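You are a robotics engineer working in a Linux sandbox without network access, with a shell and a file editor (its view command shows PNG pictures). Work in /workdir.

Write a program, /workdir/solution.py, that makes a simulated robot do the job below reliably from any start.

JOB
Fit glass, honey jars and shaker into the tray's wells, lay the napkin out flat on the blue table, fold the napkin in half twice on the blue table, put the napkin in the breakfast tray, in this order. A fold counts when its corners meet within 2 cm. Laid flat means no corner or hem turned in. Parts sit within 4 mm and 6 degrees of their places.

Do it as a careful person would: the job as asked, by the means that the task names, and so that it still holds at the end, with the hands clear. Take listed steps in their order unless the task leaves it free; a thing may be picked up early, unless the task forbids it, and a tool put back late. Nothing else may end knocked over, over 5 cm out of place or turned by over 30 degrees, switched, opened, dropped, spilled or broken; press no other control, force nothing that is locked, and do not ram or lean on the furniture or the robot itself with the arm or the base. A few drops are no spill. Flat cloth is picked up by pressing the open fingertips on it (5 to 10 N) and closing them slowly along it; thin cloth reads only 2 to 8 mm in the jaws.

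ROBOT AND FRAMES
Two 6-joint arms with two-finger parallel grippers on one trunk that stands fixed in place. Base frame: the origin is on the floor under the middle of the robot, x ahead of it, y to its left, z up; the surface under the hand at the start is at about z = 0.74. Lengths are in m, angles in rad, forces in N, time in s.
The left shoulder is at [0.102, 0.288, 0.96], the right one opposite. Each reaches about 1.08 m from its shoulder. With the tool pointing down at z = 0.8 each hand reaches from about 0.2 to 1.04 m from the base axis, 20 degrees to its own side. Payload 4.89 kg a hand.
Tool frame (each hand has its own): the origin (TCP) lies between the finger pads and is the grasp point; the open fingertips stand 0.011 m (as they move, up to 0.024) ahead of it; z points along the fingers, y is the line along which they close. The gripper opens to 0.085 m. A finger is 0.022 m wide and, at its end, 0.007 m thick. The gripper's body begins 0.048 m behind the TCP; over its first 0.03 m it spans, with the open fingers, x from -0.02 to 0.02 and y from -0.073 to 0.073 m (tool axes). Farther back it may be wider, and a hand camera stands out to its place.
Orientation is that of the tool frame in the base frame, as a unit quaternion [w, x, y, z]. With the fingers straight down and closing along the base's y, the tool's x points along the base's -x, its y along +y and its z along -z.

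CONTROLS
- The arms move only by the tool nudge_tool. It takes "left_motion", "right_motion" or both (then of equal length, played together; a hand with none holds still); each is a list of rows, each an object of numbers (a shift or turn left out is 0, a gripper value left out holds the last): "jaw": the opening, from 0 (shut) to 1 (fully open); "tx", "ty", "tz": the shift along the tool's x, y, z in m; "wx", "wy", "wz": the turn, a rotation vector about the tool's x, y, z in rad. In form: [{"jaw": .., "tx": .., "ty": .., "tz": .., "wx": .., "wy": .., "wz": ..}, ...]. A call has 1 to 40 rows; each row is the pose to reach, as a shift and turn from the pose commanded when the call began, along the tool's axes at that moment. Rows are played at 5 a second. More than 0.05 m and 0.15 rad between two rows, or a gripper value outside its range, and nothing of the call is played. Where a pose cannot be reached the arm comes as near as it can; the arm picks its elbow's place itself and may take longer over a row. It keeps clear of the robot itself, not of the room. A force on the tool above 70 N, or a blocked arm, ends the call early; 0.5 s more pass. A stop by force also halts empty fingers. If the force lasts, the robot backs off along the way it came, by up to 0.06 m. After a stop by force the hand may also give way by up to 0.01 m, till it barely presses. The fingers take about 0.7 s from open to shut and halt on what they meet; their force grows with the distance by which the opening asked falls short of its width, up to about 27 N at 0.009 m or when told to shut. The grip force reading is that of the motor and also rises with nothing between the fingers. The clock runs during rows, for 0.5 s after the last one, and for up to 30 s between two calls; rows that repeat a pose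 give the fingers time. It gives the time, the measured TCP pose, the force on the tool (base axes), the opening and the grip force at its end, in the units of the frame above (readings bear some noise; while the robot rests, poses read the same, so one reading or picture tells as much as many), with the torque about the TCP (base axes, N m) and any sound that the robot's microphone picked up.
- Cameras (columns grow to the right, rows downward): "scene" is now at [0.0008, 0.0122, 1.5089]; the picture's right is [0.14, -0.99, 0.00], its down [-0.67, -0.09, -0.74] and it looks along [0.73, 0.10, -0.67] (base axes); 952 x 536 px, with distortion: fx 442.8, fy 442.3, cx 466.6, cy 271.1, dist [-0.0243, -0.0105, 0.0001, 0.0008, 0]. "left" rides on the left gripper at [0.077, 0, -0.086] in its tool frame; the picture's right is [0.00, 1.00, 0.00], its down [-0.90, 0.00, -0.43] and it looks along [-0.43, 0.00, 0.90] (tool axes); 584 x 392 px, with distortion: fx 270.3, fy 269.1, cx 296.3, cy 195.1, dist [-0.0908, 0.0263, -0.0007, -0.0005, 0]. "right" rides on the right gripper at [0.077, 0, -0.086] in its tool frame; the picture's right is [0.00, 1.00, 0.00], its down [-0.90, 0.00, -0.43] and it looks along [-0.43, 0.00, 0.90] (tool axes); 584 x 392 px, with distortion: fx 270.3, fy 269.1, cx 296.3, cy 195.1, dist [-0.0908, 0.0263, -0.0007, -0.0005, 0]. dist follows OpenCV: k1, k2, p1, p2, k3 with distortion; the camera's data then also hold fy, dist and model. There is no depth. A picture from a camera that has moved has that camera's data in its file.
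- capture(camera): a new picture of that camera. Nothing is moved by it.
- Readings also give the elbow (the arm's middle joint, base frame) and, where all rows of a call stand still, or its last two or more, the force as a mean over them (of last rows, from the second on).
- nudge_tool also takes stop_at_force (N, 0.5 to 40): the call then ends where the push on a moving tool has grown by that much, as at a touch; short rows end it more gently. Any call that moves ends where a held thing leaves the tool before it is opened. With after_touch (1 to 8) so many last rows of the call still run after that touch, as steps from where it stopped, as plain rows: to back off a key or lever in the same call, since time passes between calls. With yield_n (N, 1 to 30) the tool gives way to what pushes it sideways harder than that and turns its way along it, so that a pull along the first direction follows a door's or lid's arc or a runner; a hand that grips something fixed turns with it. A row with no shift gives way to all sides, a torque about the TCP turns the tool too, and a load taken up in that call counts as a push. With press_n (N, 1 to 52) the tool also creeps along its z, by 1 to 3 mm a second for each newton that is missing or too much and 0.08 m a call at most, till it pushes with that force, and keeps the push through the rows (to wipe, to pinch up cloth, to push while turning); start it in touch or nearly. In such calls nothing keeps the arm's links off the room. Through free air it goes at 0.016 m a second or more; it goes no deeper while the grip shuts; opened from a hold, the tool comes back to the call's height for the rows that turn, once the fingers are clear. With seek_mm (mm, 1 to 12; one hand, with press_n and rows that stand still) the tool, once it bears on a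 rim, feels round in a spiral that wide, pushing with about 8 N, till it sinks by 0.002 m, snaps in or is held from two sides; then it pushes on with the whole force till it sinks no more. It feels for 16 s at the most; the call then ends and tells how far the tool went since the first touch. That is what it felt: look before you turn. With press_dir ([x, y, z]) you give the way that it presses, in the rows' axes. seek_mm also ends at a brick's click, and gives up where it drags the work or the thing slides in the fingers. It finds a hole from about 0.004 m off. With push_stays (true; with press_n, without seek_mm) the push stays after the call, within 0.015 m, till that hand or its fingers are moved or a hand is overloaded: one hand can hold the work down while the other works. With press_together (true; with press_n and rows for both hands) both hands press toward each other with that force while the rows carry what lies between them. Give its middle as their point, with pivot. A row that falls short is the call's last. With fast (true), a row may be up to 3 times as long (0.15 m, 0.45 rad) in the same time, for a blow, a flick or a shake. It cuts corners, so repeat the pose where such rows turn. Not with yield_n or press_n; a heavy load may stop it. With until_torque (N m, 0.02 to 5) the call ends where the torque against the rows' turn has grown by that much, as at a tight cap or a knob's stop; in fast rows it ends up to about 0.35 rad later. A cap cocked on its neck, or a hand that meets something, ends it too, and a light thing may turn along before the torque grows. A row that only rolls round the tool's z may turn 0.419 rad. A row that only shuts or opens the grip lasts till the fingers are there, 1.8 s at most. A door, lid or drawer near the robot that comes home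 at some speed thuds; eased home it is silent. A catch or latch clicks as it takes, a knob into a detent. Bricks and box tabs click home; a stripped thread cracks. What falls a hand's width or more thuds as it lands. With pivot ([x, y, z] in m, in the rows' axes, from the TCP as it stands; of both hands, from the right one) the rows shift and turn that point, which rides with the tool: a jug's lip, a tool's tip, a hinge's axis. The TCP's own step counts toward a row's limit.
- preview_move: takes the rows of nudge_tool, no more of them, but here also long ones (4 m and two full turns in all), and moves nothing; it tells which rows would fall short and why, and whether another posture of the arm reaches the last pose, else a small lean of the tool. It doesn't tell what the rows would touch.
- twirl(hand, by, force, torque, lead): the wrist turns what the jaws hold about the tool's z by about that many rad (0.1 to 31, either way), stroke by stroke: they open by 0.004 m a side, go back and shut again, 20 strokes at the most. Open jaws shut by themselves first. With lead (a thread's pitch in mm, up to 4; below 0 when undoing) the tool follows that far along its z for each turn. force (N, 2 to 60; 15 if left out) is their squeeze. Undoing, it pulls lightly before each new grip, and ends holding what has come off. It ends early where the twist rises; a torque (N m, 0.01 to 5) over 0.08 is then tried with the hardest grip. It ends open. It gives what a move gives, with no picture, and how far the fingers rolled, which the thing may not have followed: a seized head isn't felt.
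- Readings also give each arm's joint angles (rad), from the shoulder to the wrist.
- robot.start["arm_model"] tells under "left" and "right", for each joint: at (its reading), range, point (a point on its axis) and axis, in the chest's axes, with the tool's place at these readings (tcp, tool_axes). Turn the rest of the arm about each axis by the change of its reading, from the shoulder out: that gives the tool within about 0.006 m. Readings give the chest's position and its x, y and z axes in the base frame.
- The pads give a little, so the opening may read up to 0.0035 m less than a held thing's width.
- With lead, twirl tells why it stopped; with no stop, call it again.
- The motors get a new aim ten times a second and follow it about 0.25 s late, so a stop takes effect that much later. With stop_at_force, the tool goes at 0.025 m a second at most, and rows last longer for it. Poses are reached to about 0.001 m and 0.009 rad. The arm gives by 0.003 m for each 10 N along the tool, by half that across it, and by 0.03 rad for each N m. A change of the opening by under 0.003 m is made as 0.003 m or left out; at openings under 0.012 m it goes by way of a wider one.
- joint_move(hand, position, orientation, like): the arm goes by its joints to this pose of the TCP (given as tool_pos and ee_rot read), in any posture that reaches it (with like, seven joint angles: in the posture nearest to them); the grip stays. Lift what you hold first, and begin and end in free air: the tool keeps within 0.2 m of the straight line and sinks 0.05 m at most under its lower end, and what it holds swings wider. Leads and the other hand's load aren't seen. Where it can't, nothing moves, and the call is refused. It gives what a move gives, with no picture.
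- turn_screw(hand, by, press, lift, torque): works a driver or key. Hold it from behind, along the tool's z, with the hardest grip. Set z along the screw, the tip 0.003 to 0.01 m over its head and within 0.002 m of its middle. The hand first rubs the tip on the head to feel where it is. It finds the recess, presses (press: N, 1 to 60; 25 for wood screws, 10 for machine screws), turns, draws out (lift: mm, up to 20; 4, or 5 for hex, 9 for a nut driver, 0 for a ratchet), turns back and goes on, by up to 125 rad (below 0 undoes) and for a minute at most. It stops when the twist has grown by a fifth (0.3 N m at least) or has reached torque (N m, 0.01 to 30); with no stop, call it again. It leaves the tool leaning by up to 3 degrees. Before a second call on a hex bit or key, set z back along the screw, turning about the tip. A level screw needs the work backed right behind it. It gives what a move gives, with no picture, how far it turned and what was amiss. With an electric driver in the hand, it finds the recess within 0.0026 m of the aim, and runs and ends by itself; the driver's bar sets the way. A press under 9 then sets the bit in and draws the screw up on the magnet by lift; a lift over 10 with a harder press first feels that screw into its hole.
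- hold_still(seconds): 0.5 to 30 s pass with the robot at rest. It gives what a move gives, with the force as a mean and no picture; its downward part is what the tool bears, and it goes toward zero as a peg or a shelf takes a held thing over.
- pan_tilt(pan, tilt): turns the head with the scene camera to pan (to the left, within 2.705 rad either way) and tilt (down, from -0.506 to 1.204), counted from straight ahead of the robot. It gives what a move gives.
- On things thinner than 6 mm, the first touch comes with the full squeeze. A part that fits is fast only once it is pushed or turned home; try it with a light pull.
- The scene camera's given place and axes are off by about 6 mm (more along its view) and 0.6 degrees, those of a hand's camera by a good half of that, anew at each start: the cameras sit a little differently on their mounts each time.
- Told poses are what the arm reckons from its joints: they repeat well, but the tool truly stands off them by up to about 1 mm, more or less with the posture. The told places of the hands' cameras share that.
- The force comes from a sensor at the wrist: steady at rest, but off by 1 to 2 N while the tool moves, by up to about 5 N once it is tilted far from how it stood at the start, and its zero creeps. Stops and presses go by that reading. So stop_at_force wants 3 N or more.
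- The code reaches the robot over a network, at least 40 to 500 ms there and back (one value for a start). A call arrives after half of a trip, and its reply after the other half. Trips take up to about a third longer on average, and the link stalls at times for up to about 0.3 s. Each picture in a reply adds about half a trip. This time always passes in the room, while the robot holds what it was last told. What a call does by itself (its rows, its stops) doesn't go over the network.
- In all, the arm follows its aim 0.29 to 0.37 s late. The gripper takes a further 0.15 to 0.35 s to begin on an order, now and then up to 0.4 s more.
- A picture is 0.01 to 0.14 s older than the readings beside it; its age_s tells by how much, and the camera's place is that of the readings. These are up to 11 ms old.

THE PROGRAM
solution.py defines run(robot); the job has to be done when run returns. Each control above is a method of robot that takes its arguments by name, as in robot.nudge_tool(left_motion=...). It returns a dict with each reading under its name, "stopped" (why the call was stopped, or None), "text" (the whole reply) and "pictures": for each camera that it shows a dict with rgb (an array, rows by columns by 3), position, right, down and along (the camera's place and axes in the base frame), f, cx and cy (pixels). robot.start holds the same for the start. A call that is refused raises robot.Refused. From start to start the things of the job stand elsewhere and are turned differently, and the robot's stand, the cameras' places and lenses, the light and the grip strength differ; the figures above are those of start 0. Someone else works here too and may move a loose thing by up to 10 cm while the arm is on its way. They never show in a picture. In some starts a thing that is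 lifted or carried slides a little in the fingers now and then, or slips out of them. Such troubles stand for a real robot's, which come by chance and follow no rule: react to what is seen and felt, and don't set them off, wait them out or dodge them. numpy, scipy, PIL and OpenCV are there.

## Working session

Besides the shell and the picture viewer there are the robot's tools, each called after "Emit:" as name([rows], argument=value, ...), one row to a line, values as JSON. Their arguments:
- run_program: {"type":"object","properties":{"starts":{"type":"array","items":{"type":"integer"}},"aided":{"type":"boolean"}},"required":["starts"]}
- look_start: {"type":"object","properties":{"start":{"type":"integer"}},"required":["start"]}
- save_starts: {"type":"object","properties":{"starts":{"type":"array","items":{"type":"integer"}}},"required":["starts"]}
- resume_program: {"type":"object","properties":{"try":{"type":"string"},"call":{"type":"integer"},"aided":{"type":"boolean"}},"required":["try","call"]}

Start 0 reads:
clock: 0.0
left_tool_pos: [0.5436, 0.4322, 1.0153]
left_ee_rot: [-0.001, 0.001, 1.0, 0.0]
left_ft_force: [0.0, 0.0, 0.0]
left_ft_torque: [0.0, 0.0, 0.0]
left_width: 0.0852
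left_grasp_force: 0.1
left_joint angles: [-0.305, -0.012, 0.0, 1.915, 1.901, 1.571, -0.307]
left_elbow: [0.0571, 0.412, 1.385]
right_tool_pos: [0.6258, -0.1666, 1.0191]
right_ee_rot: [0.0, 0.0, 1.0, 0.0]
right_ft_force: [0.0, 0.0, 0.0]
right_ft_torque: [0.0, 0.0, 0.0]
right_width: 0.0852
right_grasp_force: 0.1
right_joint angles: [0.202, 0.304, 0.0, 1.536, 1.841, 1.571, 0.202]
right_elbow: [0.1831, -0.3869, 1.3651]
chest position: [0.0001, -0.0, 0.9599]
chest axes: [[1.0, 0.0, 0.0], [0.0, 1.0, 0.0], [0.0, 0.0, 1.0]]
head pan, tilt: [0.14, 0.74]
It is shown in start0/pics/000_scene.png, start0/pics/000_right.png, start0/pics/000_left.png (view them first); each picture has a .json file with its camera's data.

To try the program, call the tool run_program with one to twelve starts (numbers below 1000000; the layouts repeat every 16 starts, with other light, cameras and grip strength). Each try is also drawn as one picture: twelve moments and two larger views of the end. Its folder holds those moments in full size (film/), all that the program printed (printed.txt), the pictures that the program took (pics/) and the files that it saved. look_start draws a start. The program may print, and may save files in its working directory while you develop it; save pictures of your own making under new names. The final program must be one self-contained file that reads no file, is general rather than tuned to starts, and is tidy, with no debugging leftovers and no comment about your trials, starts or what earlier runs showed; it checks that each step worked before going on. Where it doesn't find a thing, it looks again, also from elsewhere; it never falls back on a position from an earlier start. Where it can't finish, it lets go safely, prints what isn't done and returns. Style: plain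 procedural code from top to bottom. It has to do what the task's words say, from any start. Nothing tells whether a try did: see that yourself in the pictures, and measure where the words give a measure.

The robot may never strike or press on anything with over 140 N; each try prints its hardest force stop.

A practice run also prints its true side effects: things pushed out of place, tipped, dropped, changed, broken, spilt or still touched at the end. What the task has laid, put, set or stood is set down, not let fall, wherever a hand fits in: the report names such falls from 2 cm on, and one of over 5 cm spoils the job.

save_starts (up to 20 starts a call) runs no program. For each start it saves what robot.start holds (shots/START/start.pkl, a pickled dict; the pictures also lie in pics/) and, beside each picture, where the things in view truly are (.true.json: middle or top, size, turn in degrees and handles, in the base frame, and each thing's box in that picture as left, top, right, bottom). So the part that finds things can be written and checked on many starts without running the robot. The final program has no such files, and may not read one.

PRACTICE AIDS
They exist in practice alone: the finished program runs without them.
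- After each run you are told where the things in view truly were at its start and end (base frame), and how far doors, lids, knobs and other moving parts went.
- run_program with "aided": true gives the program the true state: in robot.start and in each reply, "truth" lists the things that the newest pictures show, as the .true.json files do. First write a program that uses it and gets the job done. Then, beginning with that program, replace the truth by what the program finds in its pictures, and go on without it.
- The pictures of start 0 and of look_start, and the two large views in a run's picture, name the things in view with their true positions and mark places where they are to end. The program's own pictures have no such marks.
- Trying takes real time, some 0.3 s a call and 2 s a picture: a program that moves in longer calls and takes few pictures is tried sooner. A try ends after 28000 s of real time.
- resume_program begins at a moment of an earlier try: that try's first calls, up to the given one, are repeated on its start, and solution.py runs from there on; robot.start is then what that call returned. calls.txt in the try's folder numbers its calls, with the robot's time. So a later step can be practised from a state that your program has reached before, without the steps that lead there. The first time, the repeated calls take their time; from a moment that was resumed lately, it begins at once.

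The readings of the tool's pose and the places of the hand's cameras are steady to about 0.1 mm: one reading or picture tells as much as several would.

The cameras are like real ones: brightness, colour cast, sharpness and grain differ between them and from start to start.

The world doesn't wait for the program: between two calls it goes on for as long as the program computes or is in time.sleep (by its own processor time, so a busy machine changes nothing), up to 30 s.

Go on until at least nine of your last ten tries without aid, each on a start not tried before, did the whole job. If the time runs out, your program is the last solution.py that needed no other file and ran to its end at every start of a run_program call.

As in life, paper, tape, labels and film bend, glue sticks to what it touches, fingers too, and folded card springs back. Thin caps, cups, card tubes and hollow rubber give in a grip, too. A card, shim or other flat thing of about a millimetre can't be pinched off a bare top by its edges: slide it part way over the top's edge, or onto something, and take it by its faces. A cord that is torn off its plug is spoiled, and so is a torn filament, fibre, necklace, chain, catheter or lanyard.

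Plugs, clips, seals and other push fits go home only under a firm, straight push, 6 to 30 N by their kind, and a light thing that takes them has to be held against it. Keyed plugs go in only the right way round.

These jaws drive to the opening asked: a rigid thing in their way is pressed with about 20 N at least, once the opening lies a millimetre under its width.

```bash
cd /workdir; ls -laR . | head -50; cat start0/pics/*.json; nproc; python3 -c "import cv2, numpy, scipy; print(cv2.__version__, numpy.__version__, scipy.__version__)"
```

```text
.:
total 16
drwxr-xr-x  4 agent agent 4096 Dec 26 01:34 .
drwxr-xr-x 22 root  root  4096 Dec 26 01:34 ..
drwxr-xr-x  2 agent agent 4096 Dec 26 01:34 pics
drwxr-xr-x  3 agent agent 4096 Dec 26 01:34 start0

./pics:
total 8
drwxr-xr-x 2 agent agent 4096 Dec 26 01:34 .
drwxr-xr-x 4 agent agent 4096 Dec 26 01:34 ..

./start0:
total 12
drwxr-xr-x 3 agent agent 4096 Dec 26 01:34 .
drwxr-xr-x 4 agent agent 4096 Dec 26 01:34 ..
drwxr-xr-x 2 agent agent 4096 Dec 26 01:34 pics

./start0/pics:
total 1280
drwxr-xr-x 2 agent agent   4096 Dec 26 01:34 .
drwxr-xr-x 3 agent agent   4096 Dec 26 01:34 ..
-rw-r--r-- 1 agent agent    274 Jan  1  1970 000_left.json
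-rw-r--r-- 1 agent agent 335478 Jan  1  1970 000_left.png
-rw-r--r-- 1 agent agent    275 Jan  1  1970 000_right.json
-rw-r--r-- 1 agent agent 247155 Jan  1  1970 000_right.png
-rw-r--r-- 1 agent agent    275 Jan  1  1970 000_scene.json
-rw-r--r-- 1 agent agent 703336 Jan  1  1970 000_scene.png
{"position": [0.4672, 0.432, 1.1012], "right": [0.0019, 1.0, 0.0009], "down": [0.9026, -0.002, 0.4304], "along": [0.4304, -0.0001, -0.9026], "f": 270.3, "cx": 296.3, "cy": 195.1, "fy": 269.1, "dist": [-0.0908, 0.0263, -0.0007, -0.0005, 0], "model": "radial", "age_s": 0.022}{"position": [0.5495, -0.1671, 1.1053], "right": [-0.0001, 1.0, 0.0009], "down": [0.902, -0.0002, 0.4317], "along": [0.4317, 0.0009, -0.902], "f": 270.3, "cx": 296.3, "cy": 195.1, "fy": 269.1, "dist": [-0.0908, 0.0263, -0.0007, -0.0005, 0], "model": "radial", "age_s": 0.026}{"position": [0.0008, 0.0122, 1.5089], "right": [0.139, -0.9903, 0.0], "down": [-0.6672, -0.0936, -0.739], "along": [0.7318, 0.1027, -0.6737], "f": 442.8, "cx": 466.6, "cy": 271.1, "fy": 442.3, "dist": [-0.0243, -0.0105, 0.0001, 0.0008, 0], "model": "radial", "age_s": 0.046}2
4.12.0 2.3.5 1.16.1
```

View /workdir/start0/pics/000_scene.png

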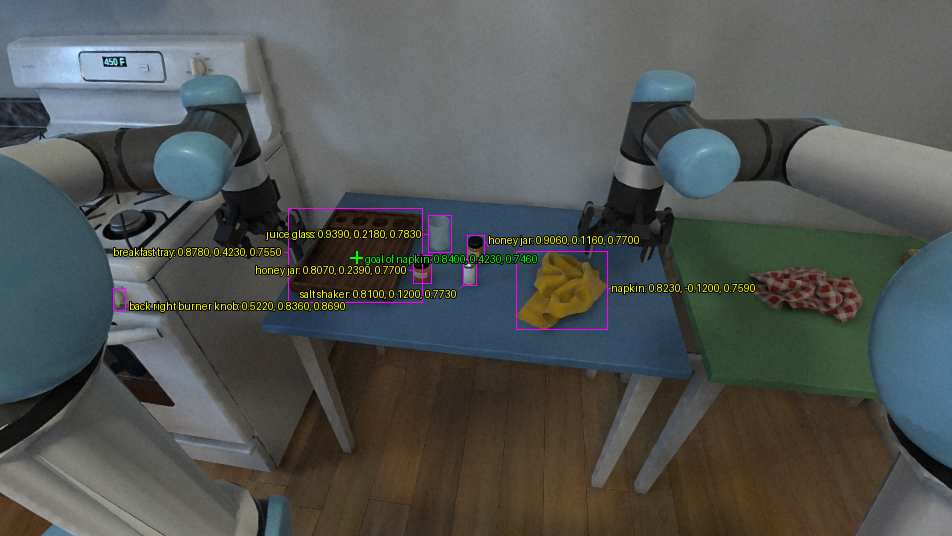

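View /workdir/start0/pics/000_right.png

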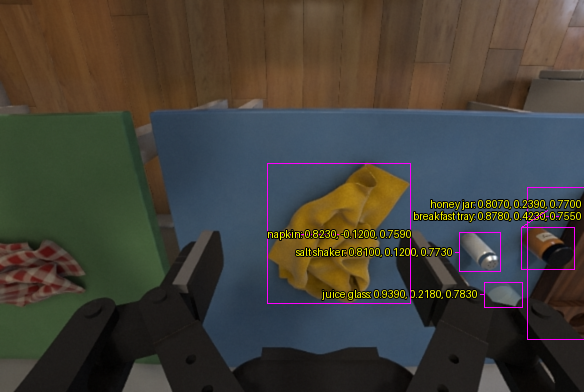

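View /workdir/start0/pics/000_left.png

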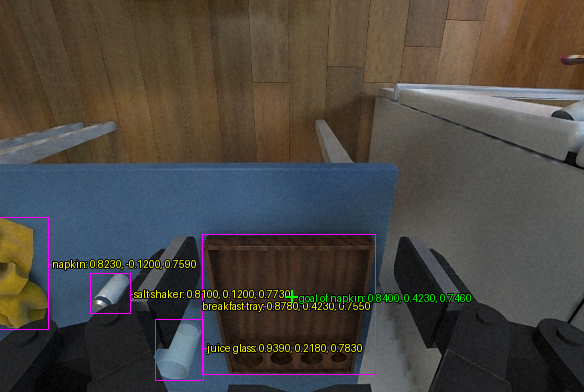

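Emit:
save_starts(starts=[0,1,2,3,4,5,6,7,8,9,10,11,12,13,14,15])

```text
shots/0: start.pkl, pics/000_scene.true.json, pics/000_right.true.json, pics/000_left.true.json
shots/1: start.pkl, pics/000_scene.true.json, pics/000_right.true.json, pics/000_left.true.json
shots/2: start.pkl, pics/000_scene.true.json, pics/000_right.true.json, pics/000_left.true.json
shots/3: start.pkl, pics/000_scene.true.json, pics/000_right.true.json, pics/000_left.true.json
shots/4: start.pkl, pics/000_scene.true.json, pics/000_right.true.json, pics/000_left.true.json
shots/5: start.pkl, pics/000_scene.true.json, pics/000_right.true.json, pics/000_left.true.json
shots/6: start.pkl, pics/000_scene.true.json, pics/000_right.true.json, pics/000_left.true.json
shots/7: start.pkl, pics/000_scene.true.json, pics/000_right.true.json, pics/000_left.true.json
shots/8: start.pkl, pics/000_scene.true.json, pics/000_right.true.json, pics/000_left.true.json
shots/9: start.pkl, pics/000_scene.true.json, pics/000_right.true.json, pics/000_left.true.json
shots/10: start.pkl, pics/000_scene.true.json, pics/000_right.true.json, pics/000_left.true.json
shots/11: start.pkl, pics/000_scene.true.json, pics/000_right.true.json, pics/000_left.true.json
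shots/12: start.pkl, pics/000_scene.true.json, pics/000_right.true.json, pics/000_left.true.json
shots/13: start.pkl, pics/000_scene.true.json, pics/000_right.true.json, pics/000_left.true.json
shots/14: start.pkl, pics/000_scene.true.json, pics/000_right.true.json, pics/000_left.true.json
shots/15: start.pkl, pics/000_scene.true.json, pics/000_right.true.json, pics/000_left.true.json
```

```bash
cd /workdir; ls -R shots/0; for f in shots/0/pics/*.true.json; do echo $f; cat $f; echo; done; python3 -c "
import pickle,pprint
d=pickle.load(open('shots/0/start.pkl','rb'))
for k,v in d.items():
    if k=='pictures':
        for c,p in v.items(): print(c,{a:(b if a!='rgb' else b.shape) for a,b in p.items()})
    else: print(k, v)
"
```

```text
shots/0:
pics
start.pkl

shots/0/pics:
000_left.json
000_left.png
000_left.true.json
000_right.json
000_right.png
000_right.true.json
000_scene.json
000_scene.png
000_scene.true.json
shots/0/pics/000_left.true.json
{"time_s": 0.0, "things": [{"name": "breakfast tray", "centre": [0.878, 0.423, 0.755], "size": [0.332, 0.26, 0.03], "yaw": -180.0, "tilt": 0, "foot_top_z": [0.74, 0.77], "box": [202, 234, 375, 374]}, {"name": "juice glass", "centre": [0.939, 0.218, 0.783], "size": [0.058, 0.057, 0.085], "yaw": -108.0, "tilt": 0, "foot_top_z": [0.74, 0.825], "box": [155, 319, 203, 380]}, {"name": "honey jar", "centre": [0.807, 0.239, 0.77], "size": [0.042, 0.042, 0.06], "yaw": -107.0, "tilt": 0, "foot_top_z": [0.74, 0.8]}, {"name": "honey jar", "centre": [0.906, 0.116, 0.77], "size": [0.042, 0.042, 0.06], "yaw": -121.0, "tilt": 0, "foot_top_z": [0.74, 0.8]}, {"name": "salt shaker", "centre": [0.81, 0.12, 0.773], "size": [0.03, 0.03, 0.067], "yaw": -73.0, "tilt": 0, "foot_top_z": [0.74, 0.807], "box": [90, 273, 130, 313]}, {"name": "napkin", "centre":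 [0.823, -0.12, 0.759], "corners": [[0.706, -0.003, 0.742], [0.673, -0.079, 0.759], [0.846, -0.227, 0.741], [0.938, -0.102, 0.744]], "top_z": 0.797, "own_corners": [[0.855, -0.084, 0.74], [0.915, -0.179, 0.743], [0.846, -0.227, 0.741], [0.706, -0.003, 0.742]], "lies_open": 0.25, "box": [-3, 217, 48, 329]}, {"name": "blue table", "top": [0.89, 0.1, 0.74], "size": [0.56, 0.94], "yaw": 0.0}, {"name": "breakfast tray", "top": [0.84, 0.423, 0.746], "size": [0.24, 0.244], "yaw": -180.0}, {"name": "back right burner knob", "centre": [0.522, 0.836, 0.869], "handles": [[0.511, 0.836, 0.869]], "moves": "turns", "axis": [-1.0, 0.0, 0.0], "pivot": [0.535, 0.836, 0.869], "now": 0.0, "shut_open": [0.0, 180.0]}]}
shots/0/pics/000_right.true.json
{"time_s": 0.0, "things": [{"name": "breakfast tray", "centre": [0.878, 0.423, 0.755], "size": [0.332, 0.26, 0.03], "yaw": -180.0, "tilt": 0, "foot_top_z": [0.74, 0.77], "box": [527, 187, 594, 339]}, {"name": "juice glass", "centre": [0.939, 0.218, 0.783], "size": [0.058, 0.057, 0.085], "yaw": -108.0, "tilt": 0, "foot_top_z": [0.74, 0.825], "box": [484, 282, 522, 307]}, {"name": "honey jar", "centre": [0.807, 0.239, 0.77], "size": [0.042, 0.042, 0.06], "yaw": -107.0, "tilt": 0, "foot_top_z": [0.74, 0.8], "box": [521, 227, 574, 269]}, {"name": "honey jar", "centre": [0.906, 0.116, 0.77], "size": [0.042, 0.042, 0.06], "yaw": -121.0, "tilt": 0, "foot_top_z": [0.74, 0.8]}, {"name": "salt shaker", "centre": [0.81, 0.12, 0.773], "size": [0.03, 0.03, 0.067], "yaw": -73.0, "tilt": 0, "foot_top_z": [0.74, 0.807], "box": [459, 232, 500, 271]}, {"name": "napkin", "centre": [0.823, -0.12, 0.759], "corners": [[0.706, -0.003, 0.742], [0.673, -0.079, 0.759], [0.846, -0.227, 0.741], [0.938, -0.102, 0.744]], "top_z": 0.797, "own_corners": [[0.855, -0.084, 0.74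], [0.915, -0.179, 0.743], [0.846, -0.227, 0.741], [0.706, -0.003, 0.742]], "lies_open": 0.25, "box": [267, 163, 410, 303]}, {"name": "blue table", "top": [0.89, 0.1, 0.74], "size": [0.56, 0.94], "yaw": 0.0}, {"name": "breakfast tray", "top": [0.84, 0.423, 0.746], "size": [0.24, 0.244], "yaw": -180.0}, {"name": "back right burner knob", "centre": [0.522, 0.836, 0.869], "handles": [[0.511, 0.836, 0.869]], "moves": "turns", "axis": [-1.0, 0.0, 0.0], "pivot": [0.535, 0.836, 0.869], "now": 0.0, "shut_open": [0.0, 180.0]}]}
shots/0/pics/000_scene.true.json
{"time_s": 0.0, "things": [{"name": "breakfast tray", "centre": [0.878, 0.423, 0.755], "size": [0.332, 0.26, 0.03], "yaw": -180.0, "tilt": 0, "foot_top_z": [0.74, 0.77], "box": [288, 208, 422, 302]}, {"name": "juice glass", "centre": [0.939, 0.218, 0.783], "size": [0.058, 0.057, 0.085], "yaw": -108.0, "tilt": 0, "foot_top_z": [0.74, 0.825], "box": [428, 215, 451, 252]}, {"name": "honey jar", "centre": [0.807, 0.239, 0.77], "size": [0.042, 0.042, 0.06], "yaw": -107.0, "tilt": 0, "foot_top_z": [0.74, 0.8], "box": [413, 255, 431, 283]}, {"name": "honey jar", "centre": [0.906, 0.116, 0.77], "size": [0.042, 0.042, 0.06], "yaw": -121.0, "tilt": 0, "foot_top_z": [0.74, 0.8], "box": [467, 235, 484, 262]}, {"name": "salt shaker", "centre": [0.81, 0.12, 0.773], "size": [0.03, 0.03, 0.067], "yaw": -73.0, "tilt": 0, "foot_top_z": [0.74, 0.807], "box": [463, 259, 476, 285]}, {"name": "napkin", "centre": [0.823, -0.12, 0.759], "corners": [[0.706, -0.003, 0.742], [0.673, -0.079, 0.759], [0.846, -0.227, 0.741], [0.938, -0.102, 0.744]], "top_z": 0.797, "own_corners": [[0.855, -0.084, 0.74], [0.915, -0.179, 0.743], [0.846, -0.227, 0.741], [0.706, -0.003, 0.742]], "lies_open": 0.25, "box": [516, 251, 607, 329]}, {"name": "blue table", "top":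 [0.89, 0.1, 0.74], "size": [0.56, 0.94], "yaw": 0.0}, {"name": "breakfast tray", "top": [0.84, 0.423, 0.746], "size": [0.24, 0.244], "yaw": -180.0}, {"name": "back right burner knob", "centre": [0.522, 0.836, 0.869], "handles": [[0.511, 0.836, 0.869]], "moves": "turns", "axis": [-1.0, 0.0, 0.0], "pivot": [0.535, 0.836, 0.869], "now": 0.0, "shut_open": [0.0, 180.0], "box": [113, 288, 125, 310]}]}
stopped None
text clock: 0.0
left_tool_pos: [0.5436, 0.4322, 1.0153]
left_ee_rot: [-0.001, 0.001, 1.0, 0.0]
left_ft_force: [0.0, 0.0, 0.0]
left_ft_torque: [0.0, 0.0, 0.0]
left_width: 0.0852
left_grasp_force: 0.1
left_joint angles: [-0.305, -0.012, 0.0, 1.915, 1.901, 1.571, -0.307]
left_elbow: [0.0571, 0.412, 1.385]
right_tool_pos: [0.6258, -0.1666, 1.0191]
right_ee_rot: [0.0, 0.0, 1.0, 0.0]
right_ft_force: [0.0, 0.0, 0.0]
right_ft_torque: [0.0, 0.0, 0.0]
right_width: 0.0852
right_grasp_force: 0.1
right_joint angles: [0.202, 0.304, 0.0, 1.536, 1.841, 1.571, 0.202]
right_elbow: [0.1831, -0.3869, 1.3651]
chest position: [0.0001, -0.0, 0.9599]
chest axes: [[1.0, 0.0, 0.0], [0.0, 1.0, 0.0], [0.0, 0.0, 1.0]]
head pan, tilt: [0.14, 0.74]
clock 0.0
left_tool_pos [0.5436, 0.4322, 1.0153]
left_ee_rot [-0.001, 0.001, 1.0, 0.0]
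left_ft_force [0.0, 0.0, 0.0]
left_ft_torque [0.0, 0.0, 0.0]
left_width 0.0852
left_grasp_force 0.1
left_joint angles [-0.305, -0.012, 0.0, 1.915, 1.901, 1.571, -0.307]
left_elbow [0.0571, 0.412, 1.385]
right_tool_pos [0.6258, -0.1666, 1.0191]
right_ee_rot [0.0, 0.0, 1.0, 0.0]
right_ft_force [0.0, 0.0, 0.0]
right_ft_torque [0.0, 0.0, 0.0]
right_width 0.0852
right_grasp_force 0.1
right_joint angles [0.202, 0.304, 0.0, 1.536, 1.841, 1.571, 0.202]
right_elbow [0.1831, -0.3869, 1.3651]
chest position [0.0001, -0.0, 0.9599]
chest axes [[1.0, 0.0, 0.0], [0.0, 1.0, 0.0], [0.0, 0.0, 1.0]]
head pan, tilt [0.14, 0.74]
scene {'position': array([8.0000e-04, 1.2200e-02, 1.5089e+00]), 'right': array([ 0.139 , -0.9903,  0.    ]), 'down': array([-0.6672, -0.0936, -0.739 ]), 'along': array([ 0.7318,  0.1027, -0.6737]), 'f': 442.8, 'cx': 466.6, 'cy': 271.1, 'fy': 442.3, 'dist': array([-0.0243, -0.0105,  0.0001,  0.0008,  0.    ]), 'model': 'radial', 'age_s': 0.046, 'rgb': (536, 952, 3)}
right {'position': array([ 0.5495, -0.1671,  1.1053]), 'right': array([-1.e-04,  1.e+00,  9.e-04]), 'down': array([ 9.020e-01, -2.000e-04,  4.317e-01]), 'along': array([ 4.317e-01,  9.000e-04, -9.020e-01]), 'f': 270.3, 'cx': 296.3, 'cy': 195.1, 'fy': 269.1, 'dist': array([-0.0908,  0.0263, -0.0007, -0.0005,  0.    ]), 'model': 'radial', 'age_s': 0.026, 'rgb': (392, 584, 3)}
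left {'position': array([0.4672, 0.432 , 1.1012]), 'right': array([1.9e-03, 1.0e+00, 9.0e-04]), 'down': array([ 0.9026, -0.002 ,  0.4304]), 'along': array([ 4.304e-01, -1.000e-04, -9.026e-01]), 'f': 270.3, 'cx': 296.3, 'cy': 195.1, 'fy': 269.1, 'dist': array([-0.0908,  0.0263, -0.0007, -0.0005,  0.    ]), 'model': 'radial', 'age_s': 0.022, 'rgb': (392, 584, 3)}
arm_model {'left': {'at': [-0.30561, -0.01309, 0.0, 1.91515, 1.90136, 1.57149, -0.30753], 'range': [[-2.96706, 2.96706], [-1.65806, 1.95477], [0.0, 0.0], [0.03491, 2.86234], [-1.15192, 4.76475], [-2.96706, 2.96706], [-3.05433, 3.05433]], 'point': [[0.06, 0.42, 0.0], [0.1015, 0.2884, 0.0], [0.1015, 0.2884, 0.0], [0.0568, 0.4117, 0.425], [0.4103, 0.5232, 0.2974], [0.4485, 0.4021, 0.2974], [0.5438, 0.4322, 0.1974]], 'axis': [[0.0, 0.0, -1.0], [-0.3009, 0.9537, 0.0], [0.0, 0.0, 0.0], [-0.3009, 0.9537, 0.0], [0.3009, -0.9537, 0.0], [0.9537, 0.3009, -0.0008], [0.001, -0.0004, 1.0]], 'slides': [False, False, False, False, False, False, False], 'tcp': [0.5436, 0.4323, 0.0553], 'tool_axes': [[-1.0, 0.0019, 0.001], [0.0019, 1.0, 0.0004], [-0.001, 0.0004, -1.0]]}, 'right': {'at': [0.20316, 0.30404, 0.0, 1.53624, 1.84115, 1.57062, 0.20263], 'range': [[-2.96706, 2.96706], [-1.65806, 1.95477], [0.0, 0.0], [0.03491, 2.86234], [-1.15192, 4.76475], [-2.96706, 2.96706], [-3.05433, 3.05433]], 'point': [[0.06, -0.42, 0.0], [0.0322, -0.2848, 0.0], [0.0322, -0.2848, 0.0], [0.1832, -0.3875, 0.4055], [0.5533, -0.3113, 0.3011], [0.5277, -0.1869, 0.3011], [0.6257, -0.1667, 0.2012]], 'axis': [[0.0, 0.0, 1.0], [-0.2017, 0.9794, 0.0], [0.0, 0.0, 0.0], [-0.2017, 0.9794, 0.0], [0.2017, -0.9794, 0.0], [-0.9794, -0.2017, -0.0009], [0.0008, 0.0004, -1.0]], 'slides': [False, False, False, False, False, False, False], 'tcp': [0.6258, -0.1666, 0.0592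], 'tool_axes': [[-1.0, -0.0005, -0.0008], [-0.0005, 1.0, 0.0004], [0.0008, 0.0004, -1.0]]}}
```

```bash
cd /workdir; mkdir -p v; python3 -c "
import pickle,cv2,numpy as np
for g in range(4):
    ims=[]
    for s in range(g*4,g*4+4):
        d=pickle.load(open(f'shots/{s}/start.pkl','rb'))
        im=d['pictures']['scene']['rgb'][:,:,::-1].copy()
        cv2.putText(im,str(s),(10,30),0,1,(0,0,255),2)
        ims.append(im)
    cv2.imwrite(f'v/scenes{g}.png',np.vstack([np.hstack(ims[:2]),np.hstack(ims[2:])]))
"; free -g; pip list 2>/dev/null
```

```text
               total        used        free      shared  buff/cache   available
Mem:               3           0           3           0           0           3
Swap:              0           0           0
```

View /workdir/v/scenes0.png

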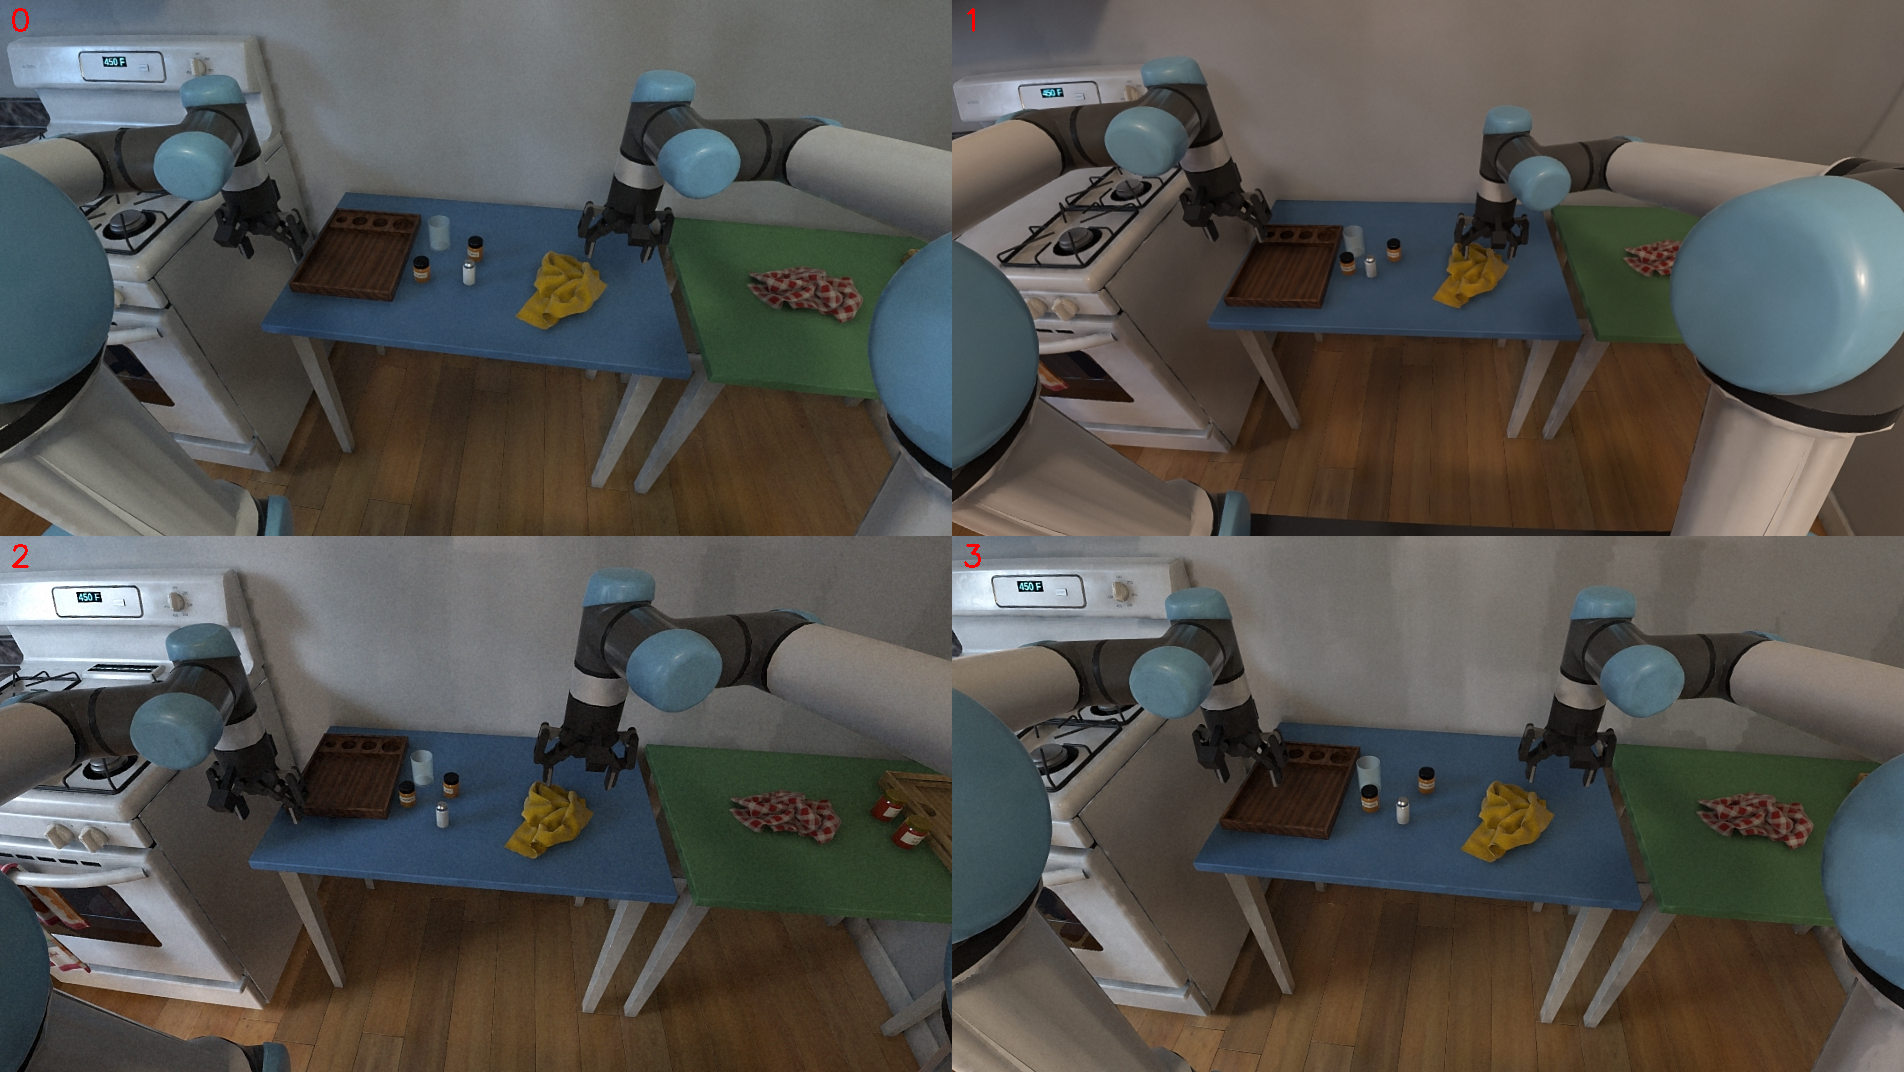

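View /workdir/v/scenes1.png

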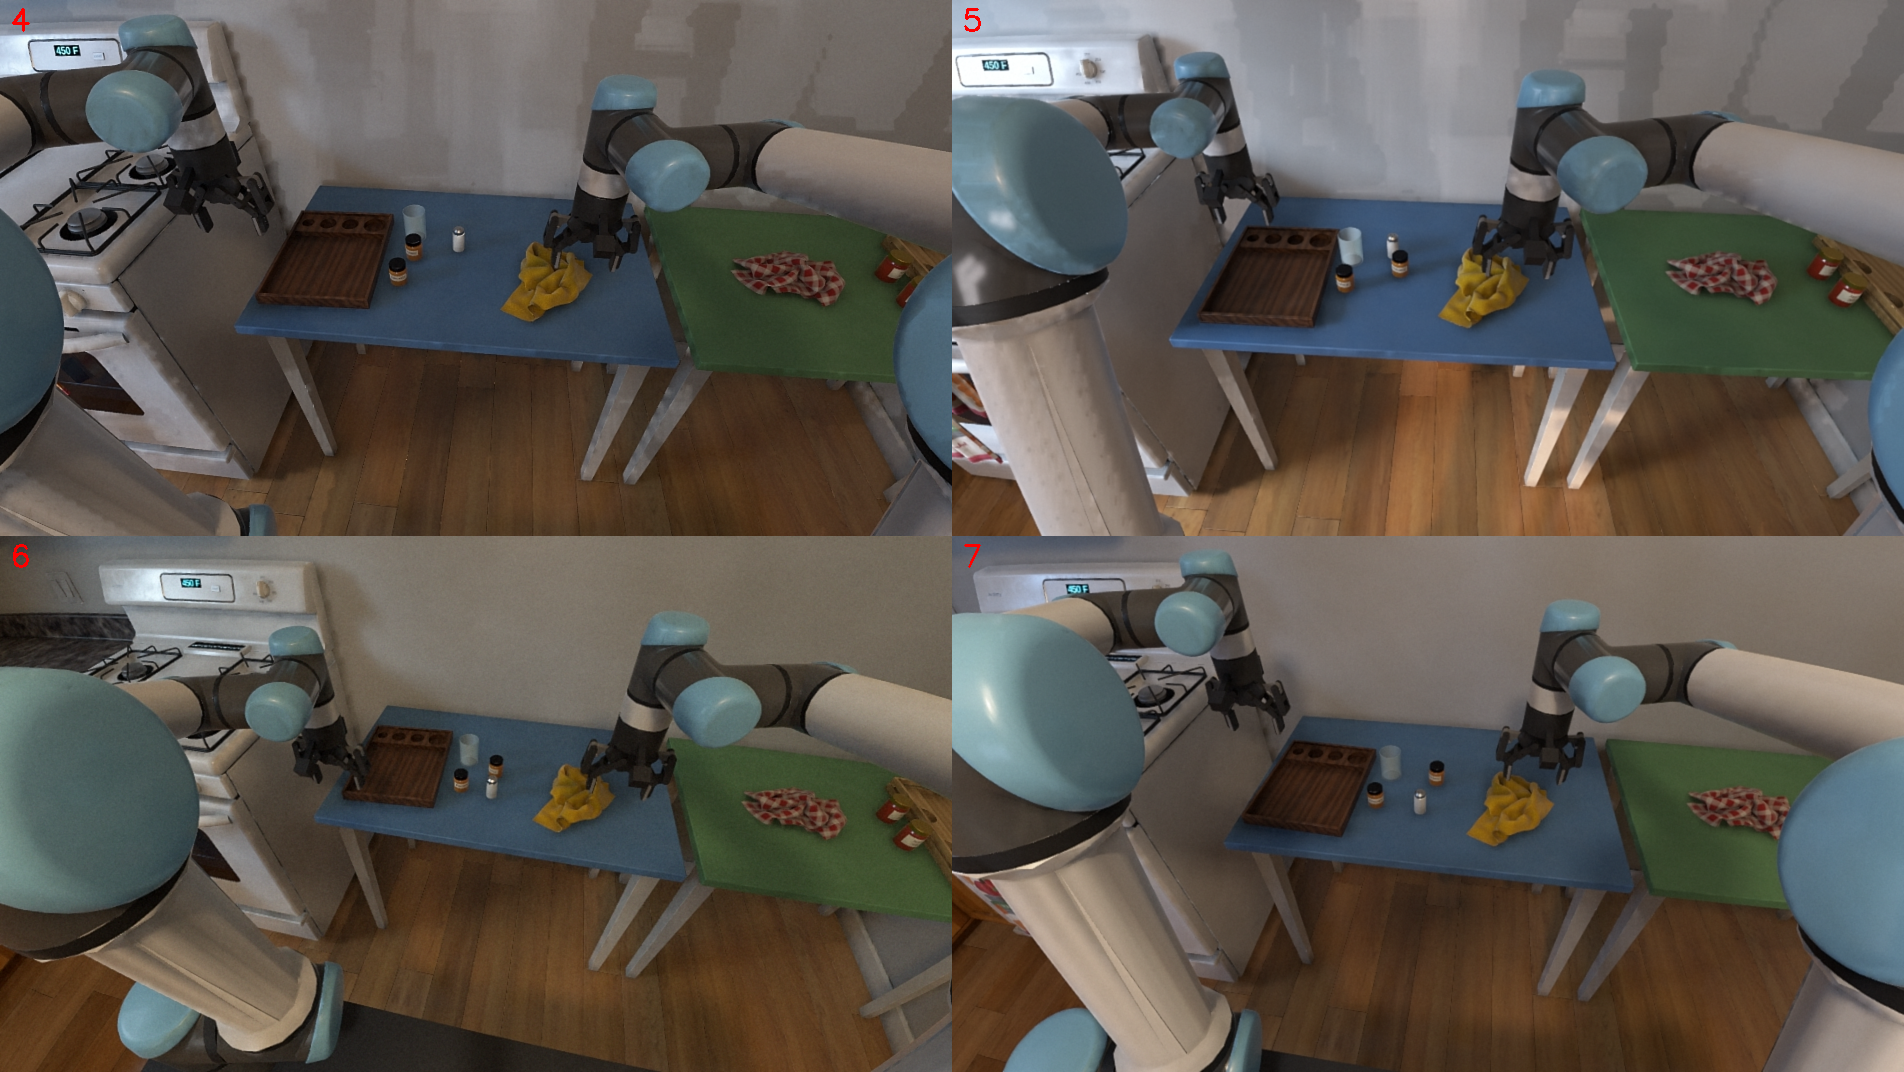

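View /workdir/v/scenes2.png

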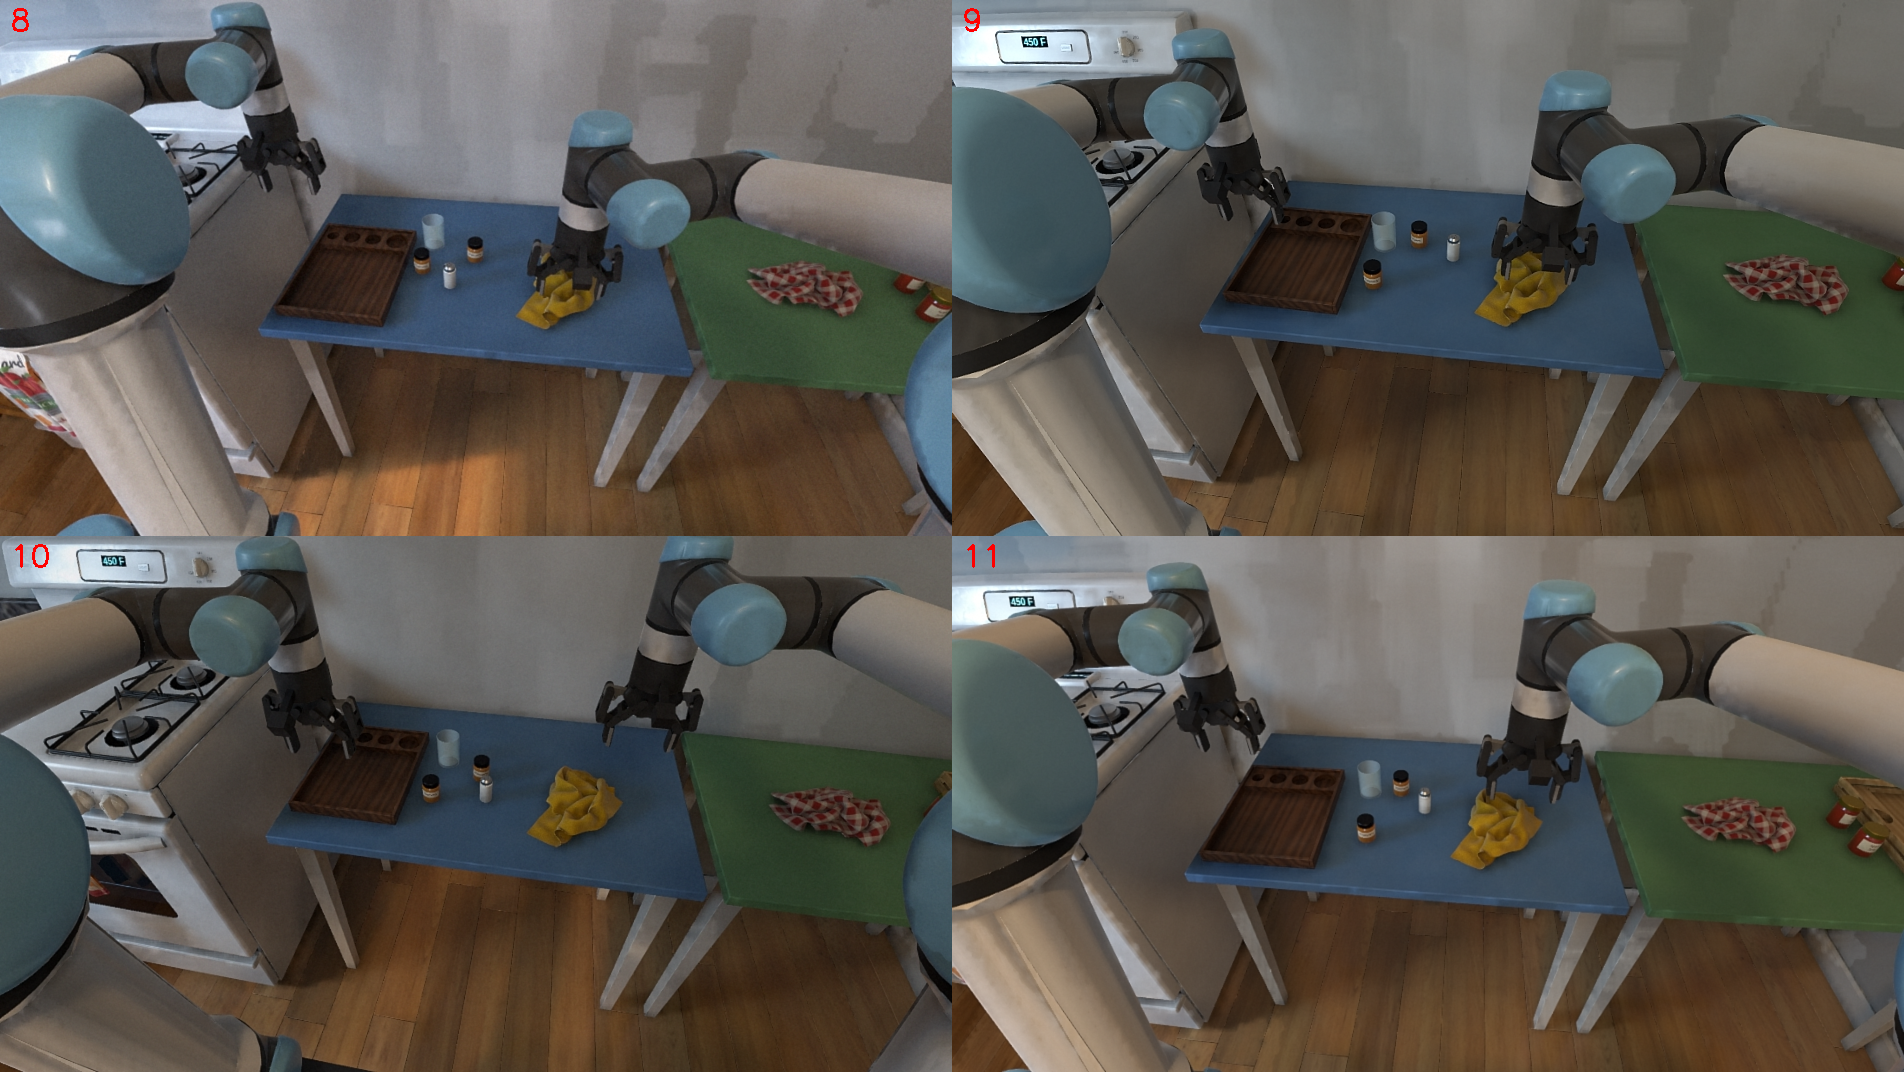

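View /workdir/v/scenes3.png

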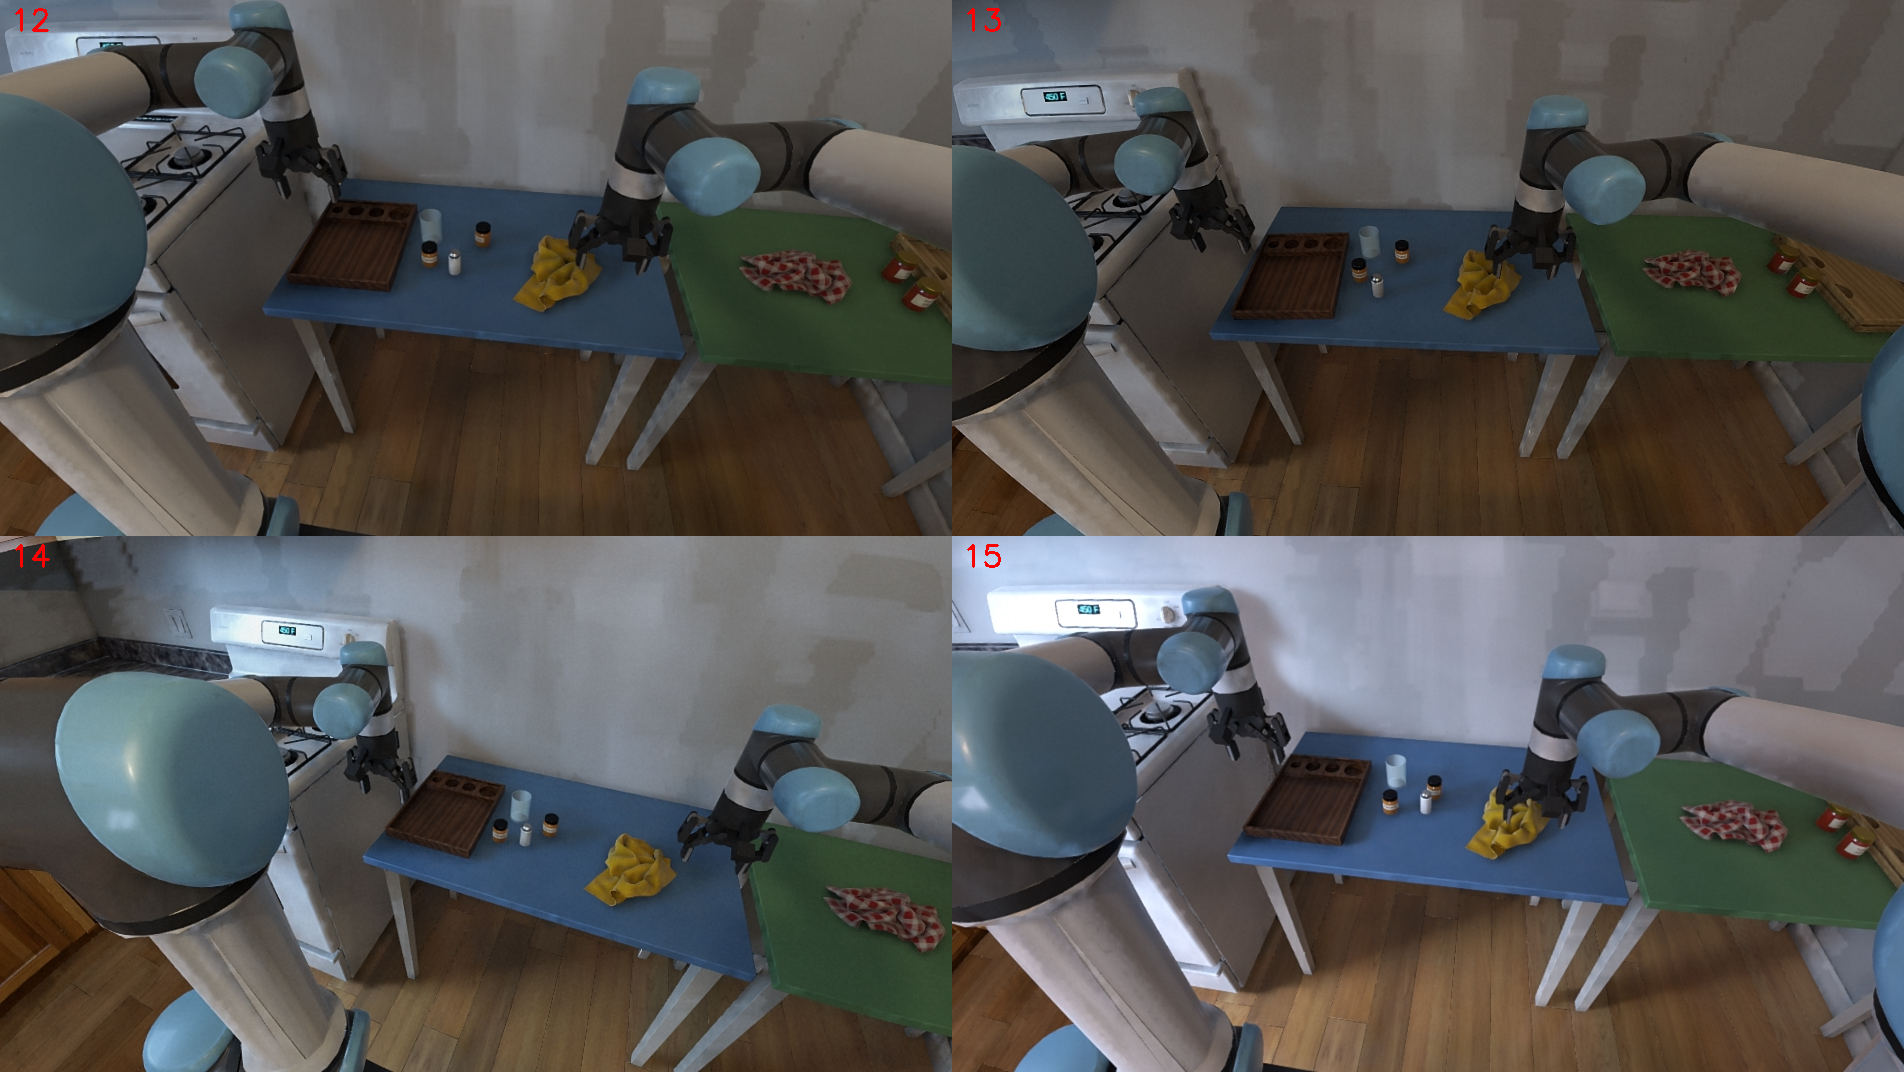

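```bash
mkdir -p /workdir/dev; cd /workdir; python3 -c "import mujoco; print(mujoco.__version__)"; python3 --version
cat > dev/base.py <<'EOF'
import time, pickle
import numpy as np, cv2
from scipy.spatial.transform import Rotation as Rot

S = {}
DOWN = np.diag([-1.0, 1.0, -1.0])

def rz(a): return Rot.from_rotvec([0, 0, a]).as_matrix()
def ry(a): return Rot.from_rotvec([0, a, 0]).as_matrix()
def rx(a): return Rot.from_rotvec([a, 0, 0]).as_matrix()
def ori(yaw=0.0, tilt=0.0, roll=0.0):
    return rz(yaw) @ ry(-tilt) @ DOWN @ rz(roll)
def pose(h):
    r = S['last']; q = r[h + '_ee_rot']
    return np.array(r[h + '_tool_pos']), Rot.from_quat([q[1], q[2], q[3], q[0]]).as_matrix()
def init(robot):
    S['robot'] = robot; S['last'] = dict(robot.start); S['n'] = 0
def note(r):
    S['last'].update(r); return r
def rows_for(h, path):
    p0, R0 = pose(h); rows = []
    for p, R, j in path:
        t = R0.T @ (p - p0); w = Rot.from_matrix(R0.T @ R).as_rotvec()
        row = dict(zip(('tx', 'ty', 'tz', 'wx', 'wy', 'wz'), map(float, (*t, *w))))
        if j is not None: row['jaw'] = float(j)
        rows.append(row)
    return rows
def line(a, b, n):
    w = Rot.from_matrix(a[1].T @ b[1]).as_rotvec()
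    return [(a[0] + (b[0] - a[0]) * k / n, a[1] @ Rot.from_rotvec(w * k / n).as_matrix(), b[2] if len(b) > 2 else None) for k in range(1, n + 1)]
def steps(a, b, v=0.045, w=0.14):
    return max(1, int(np.ceil(max(np.linalg.norm(b[0] - a[0]) / v, Rot.from_matrix(a[1].T @ b[1]).magnitude() / w))))
def play(paths, **kw):
    n = len(next(iter(paths.values())))
    for i in range(0, n, 40):
        t = time.time()
        r = note(S['robot'].nudge_tool(**{h + '_motion': rows_for(h, p[i:i + 40]) for h, p in paths.items()}, **kw))
        print('nudge', min(40, n - i), 'clock', r['clock'], 'real %.1f' % (time.time() - t), r['stopped'], list(r.get('pictures', {})), [(h, r[h + '_tool_pos'], r[h + '_ft_force'], r[h + '_width']) for h in paths])
        if r['stopped']: break
    return r
def go(v=0.045, kw={}, **goals):
    goals = {h: (np.array(g[0], float), *g[1:]) for h, g in goals.items()}
    n = max(steps(pose(h), g, v) for h, g in goals.items())
    return play({h: line(pose(h), g, n) for h, g in goals.items()}, **kw)
def snap(c, name=None):
    t = time.time()
    r = note(S['robot'].capture(camera=c)); S['n'] += 1
    print('snap', c, 'real %.1f' % (time.time() - t))
    pickle.dump(r, open('%s.pkl' % (name or 'p%02d' % S['n']), 'wb'))
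    return r['pictures'][c]
EOF
cat > dev/e1.py <<'EOF'
def run(robot):
    init(robot)
    r = go(left=([0.80, 0.42, 0.98], ori()), right=([0.74, -0.12, 0.95], ori()))
    print(r['text']); print(r.keys()); print(r.get('truth'))
    snap('left'); snap('right')
    r = go(left=([0.93, 0.42, 0.86], ori()), right=([0.78, -0.12, 0.86], ori()))
    snap('left'); snap('right')
    r = go(left=([0.95, 0.42, 0.95], ori(0, 0.45, 2.85)), right=([0.70, -0.32, 1.0], ori()))
    snap('left')
    r = go(left=([0.98, 0.42, 0.86], ori(0, 0.5, 2.85)))
    print(r['text'])
    snap('left')
    r = go(left=([0.82, 0.20, 0.95], ori(0, 0.5, 2.85)))
    print(r['text'])
    snap('left')
    snap('scene')
EOF
cat dev/base.py dev/e1.py > solution.py
```

```text
3.10.0
Python 3.13.15
```

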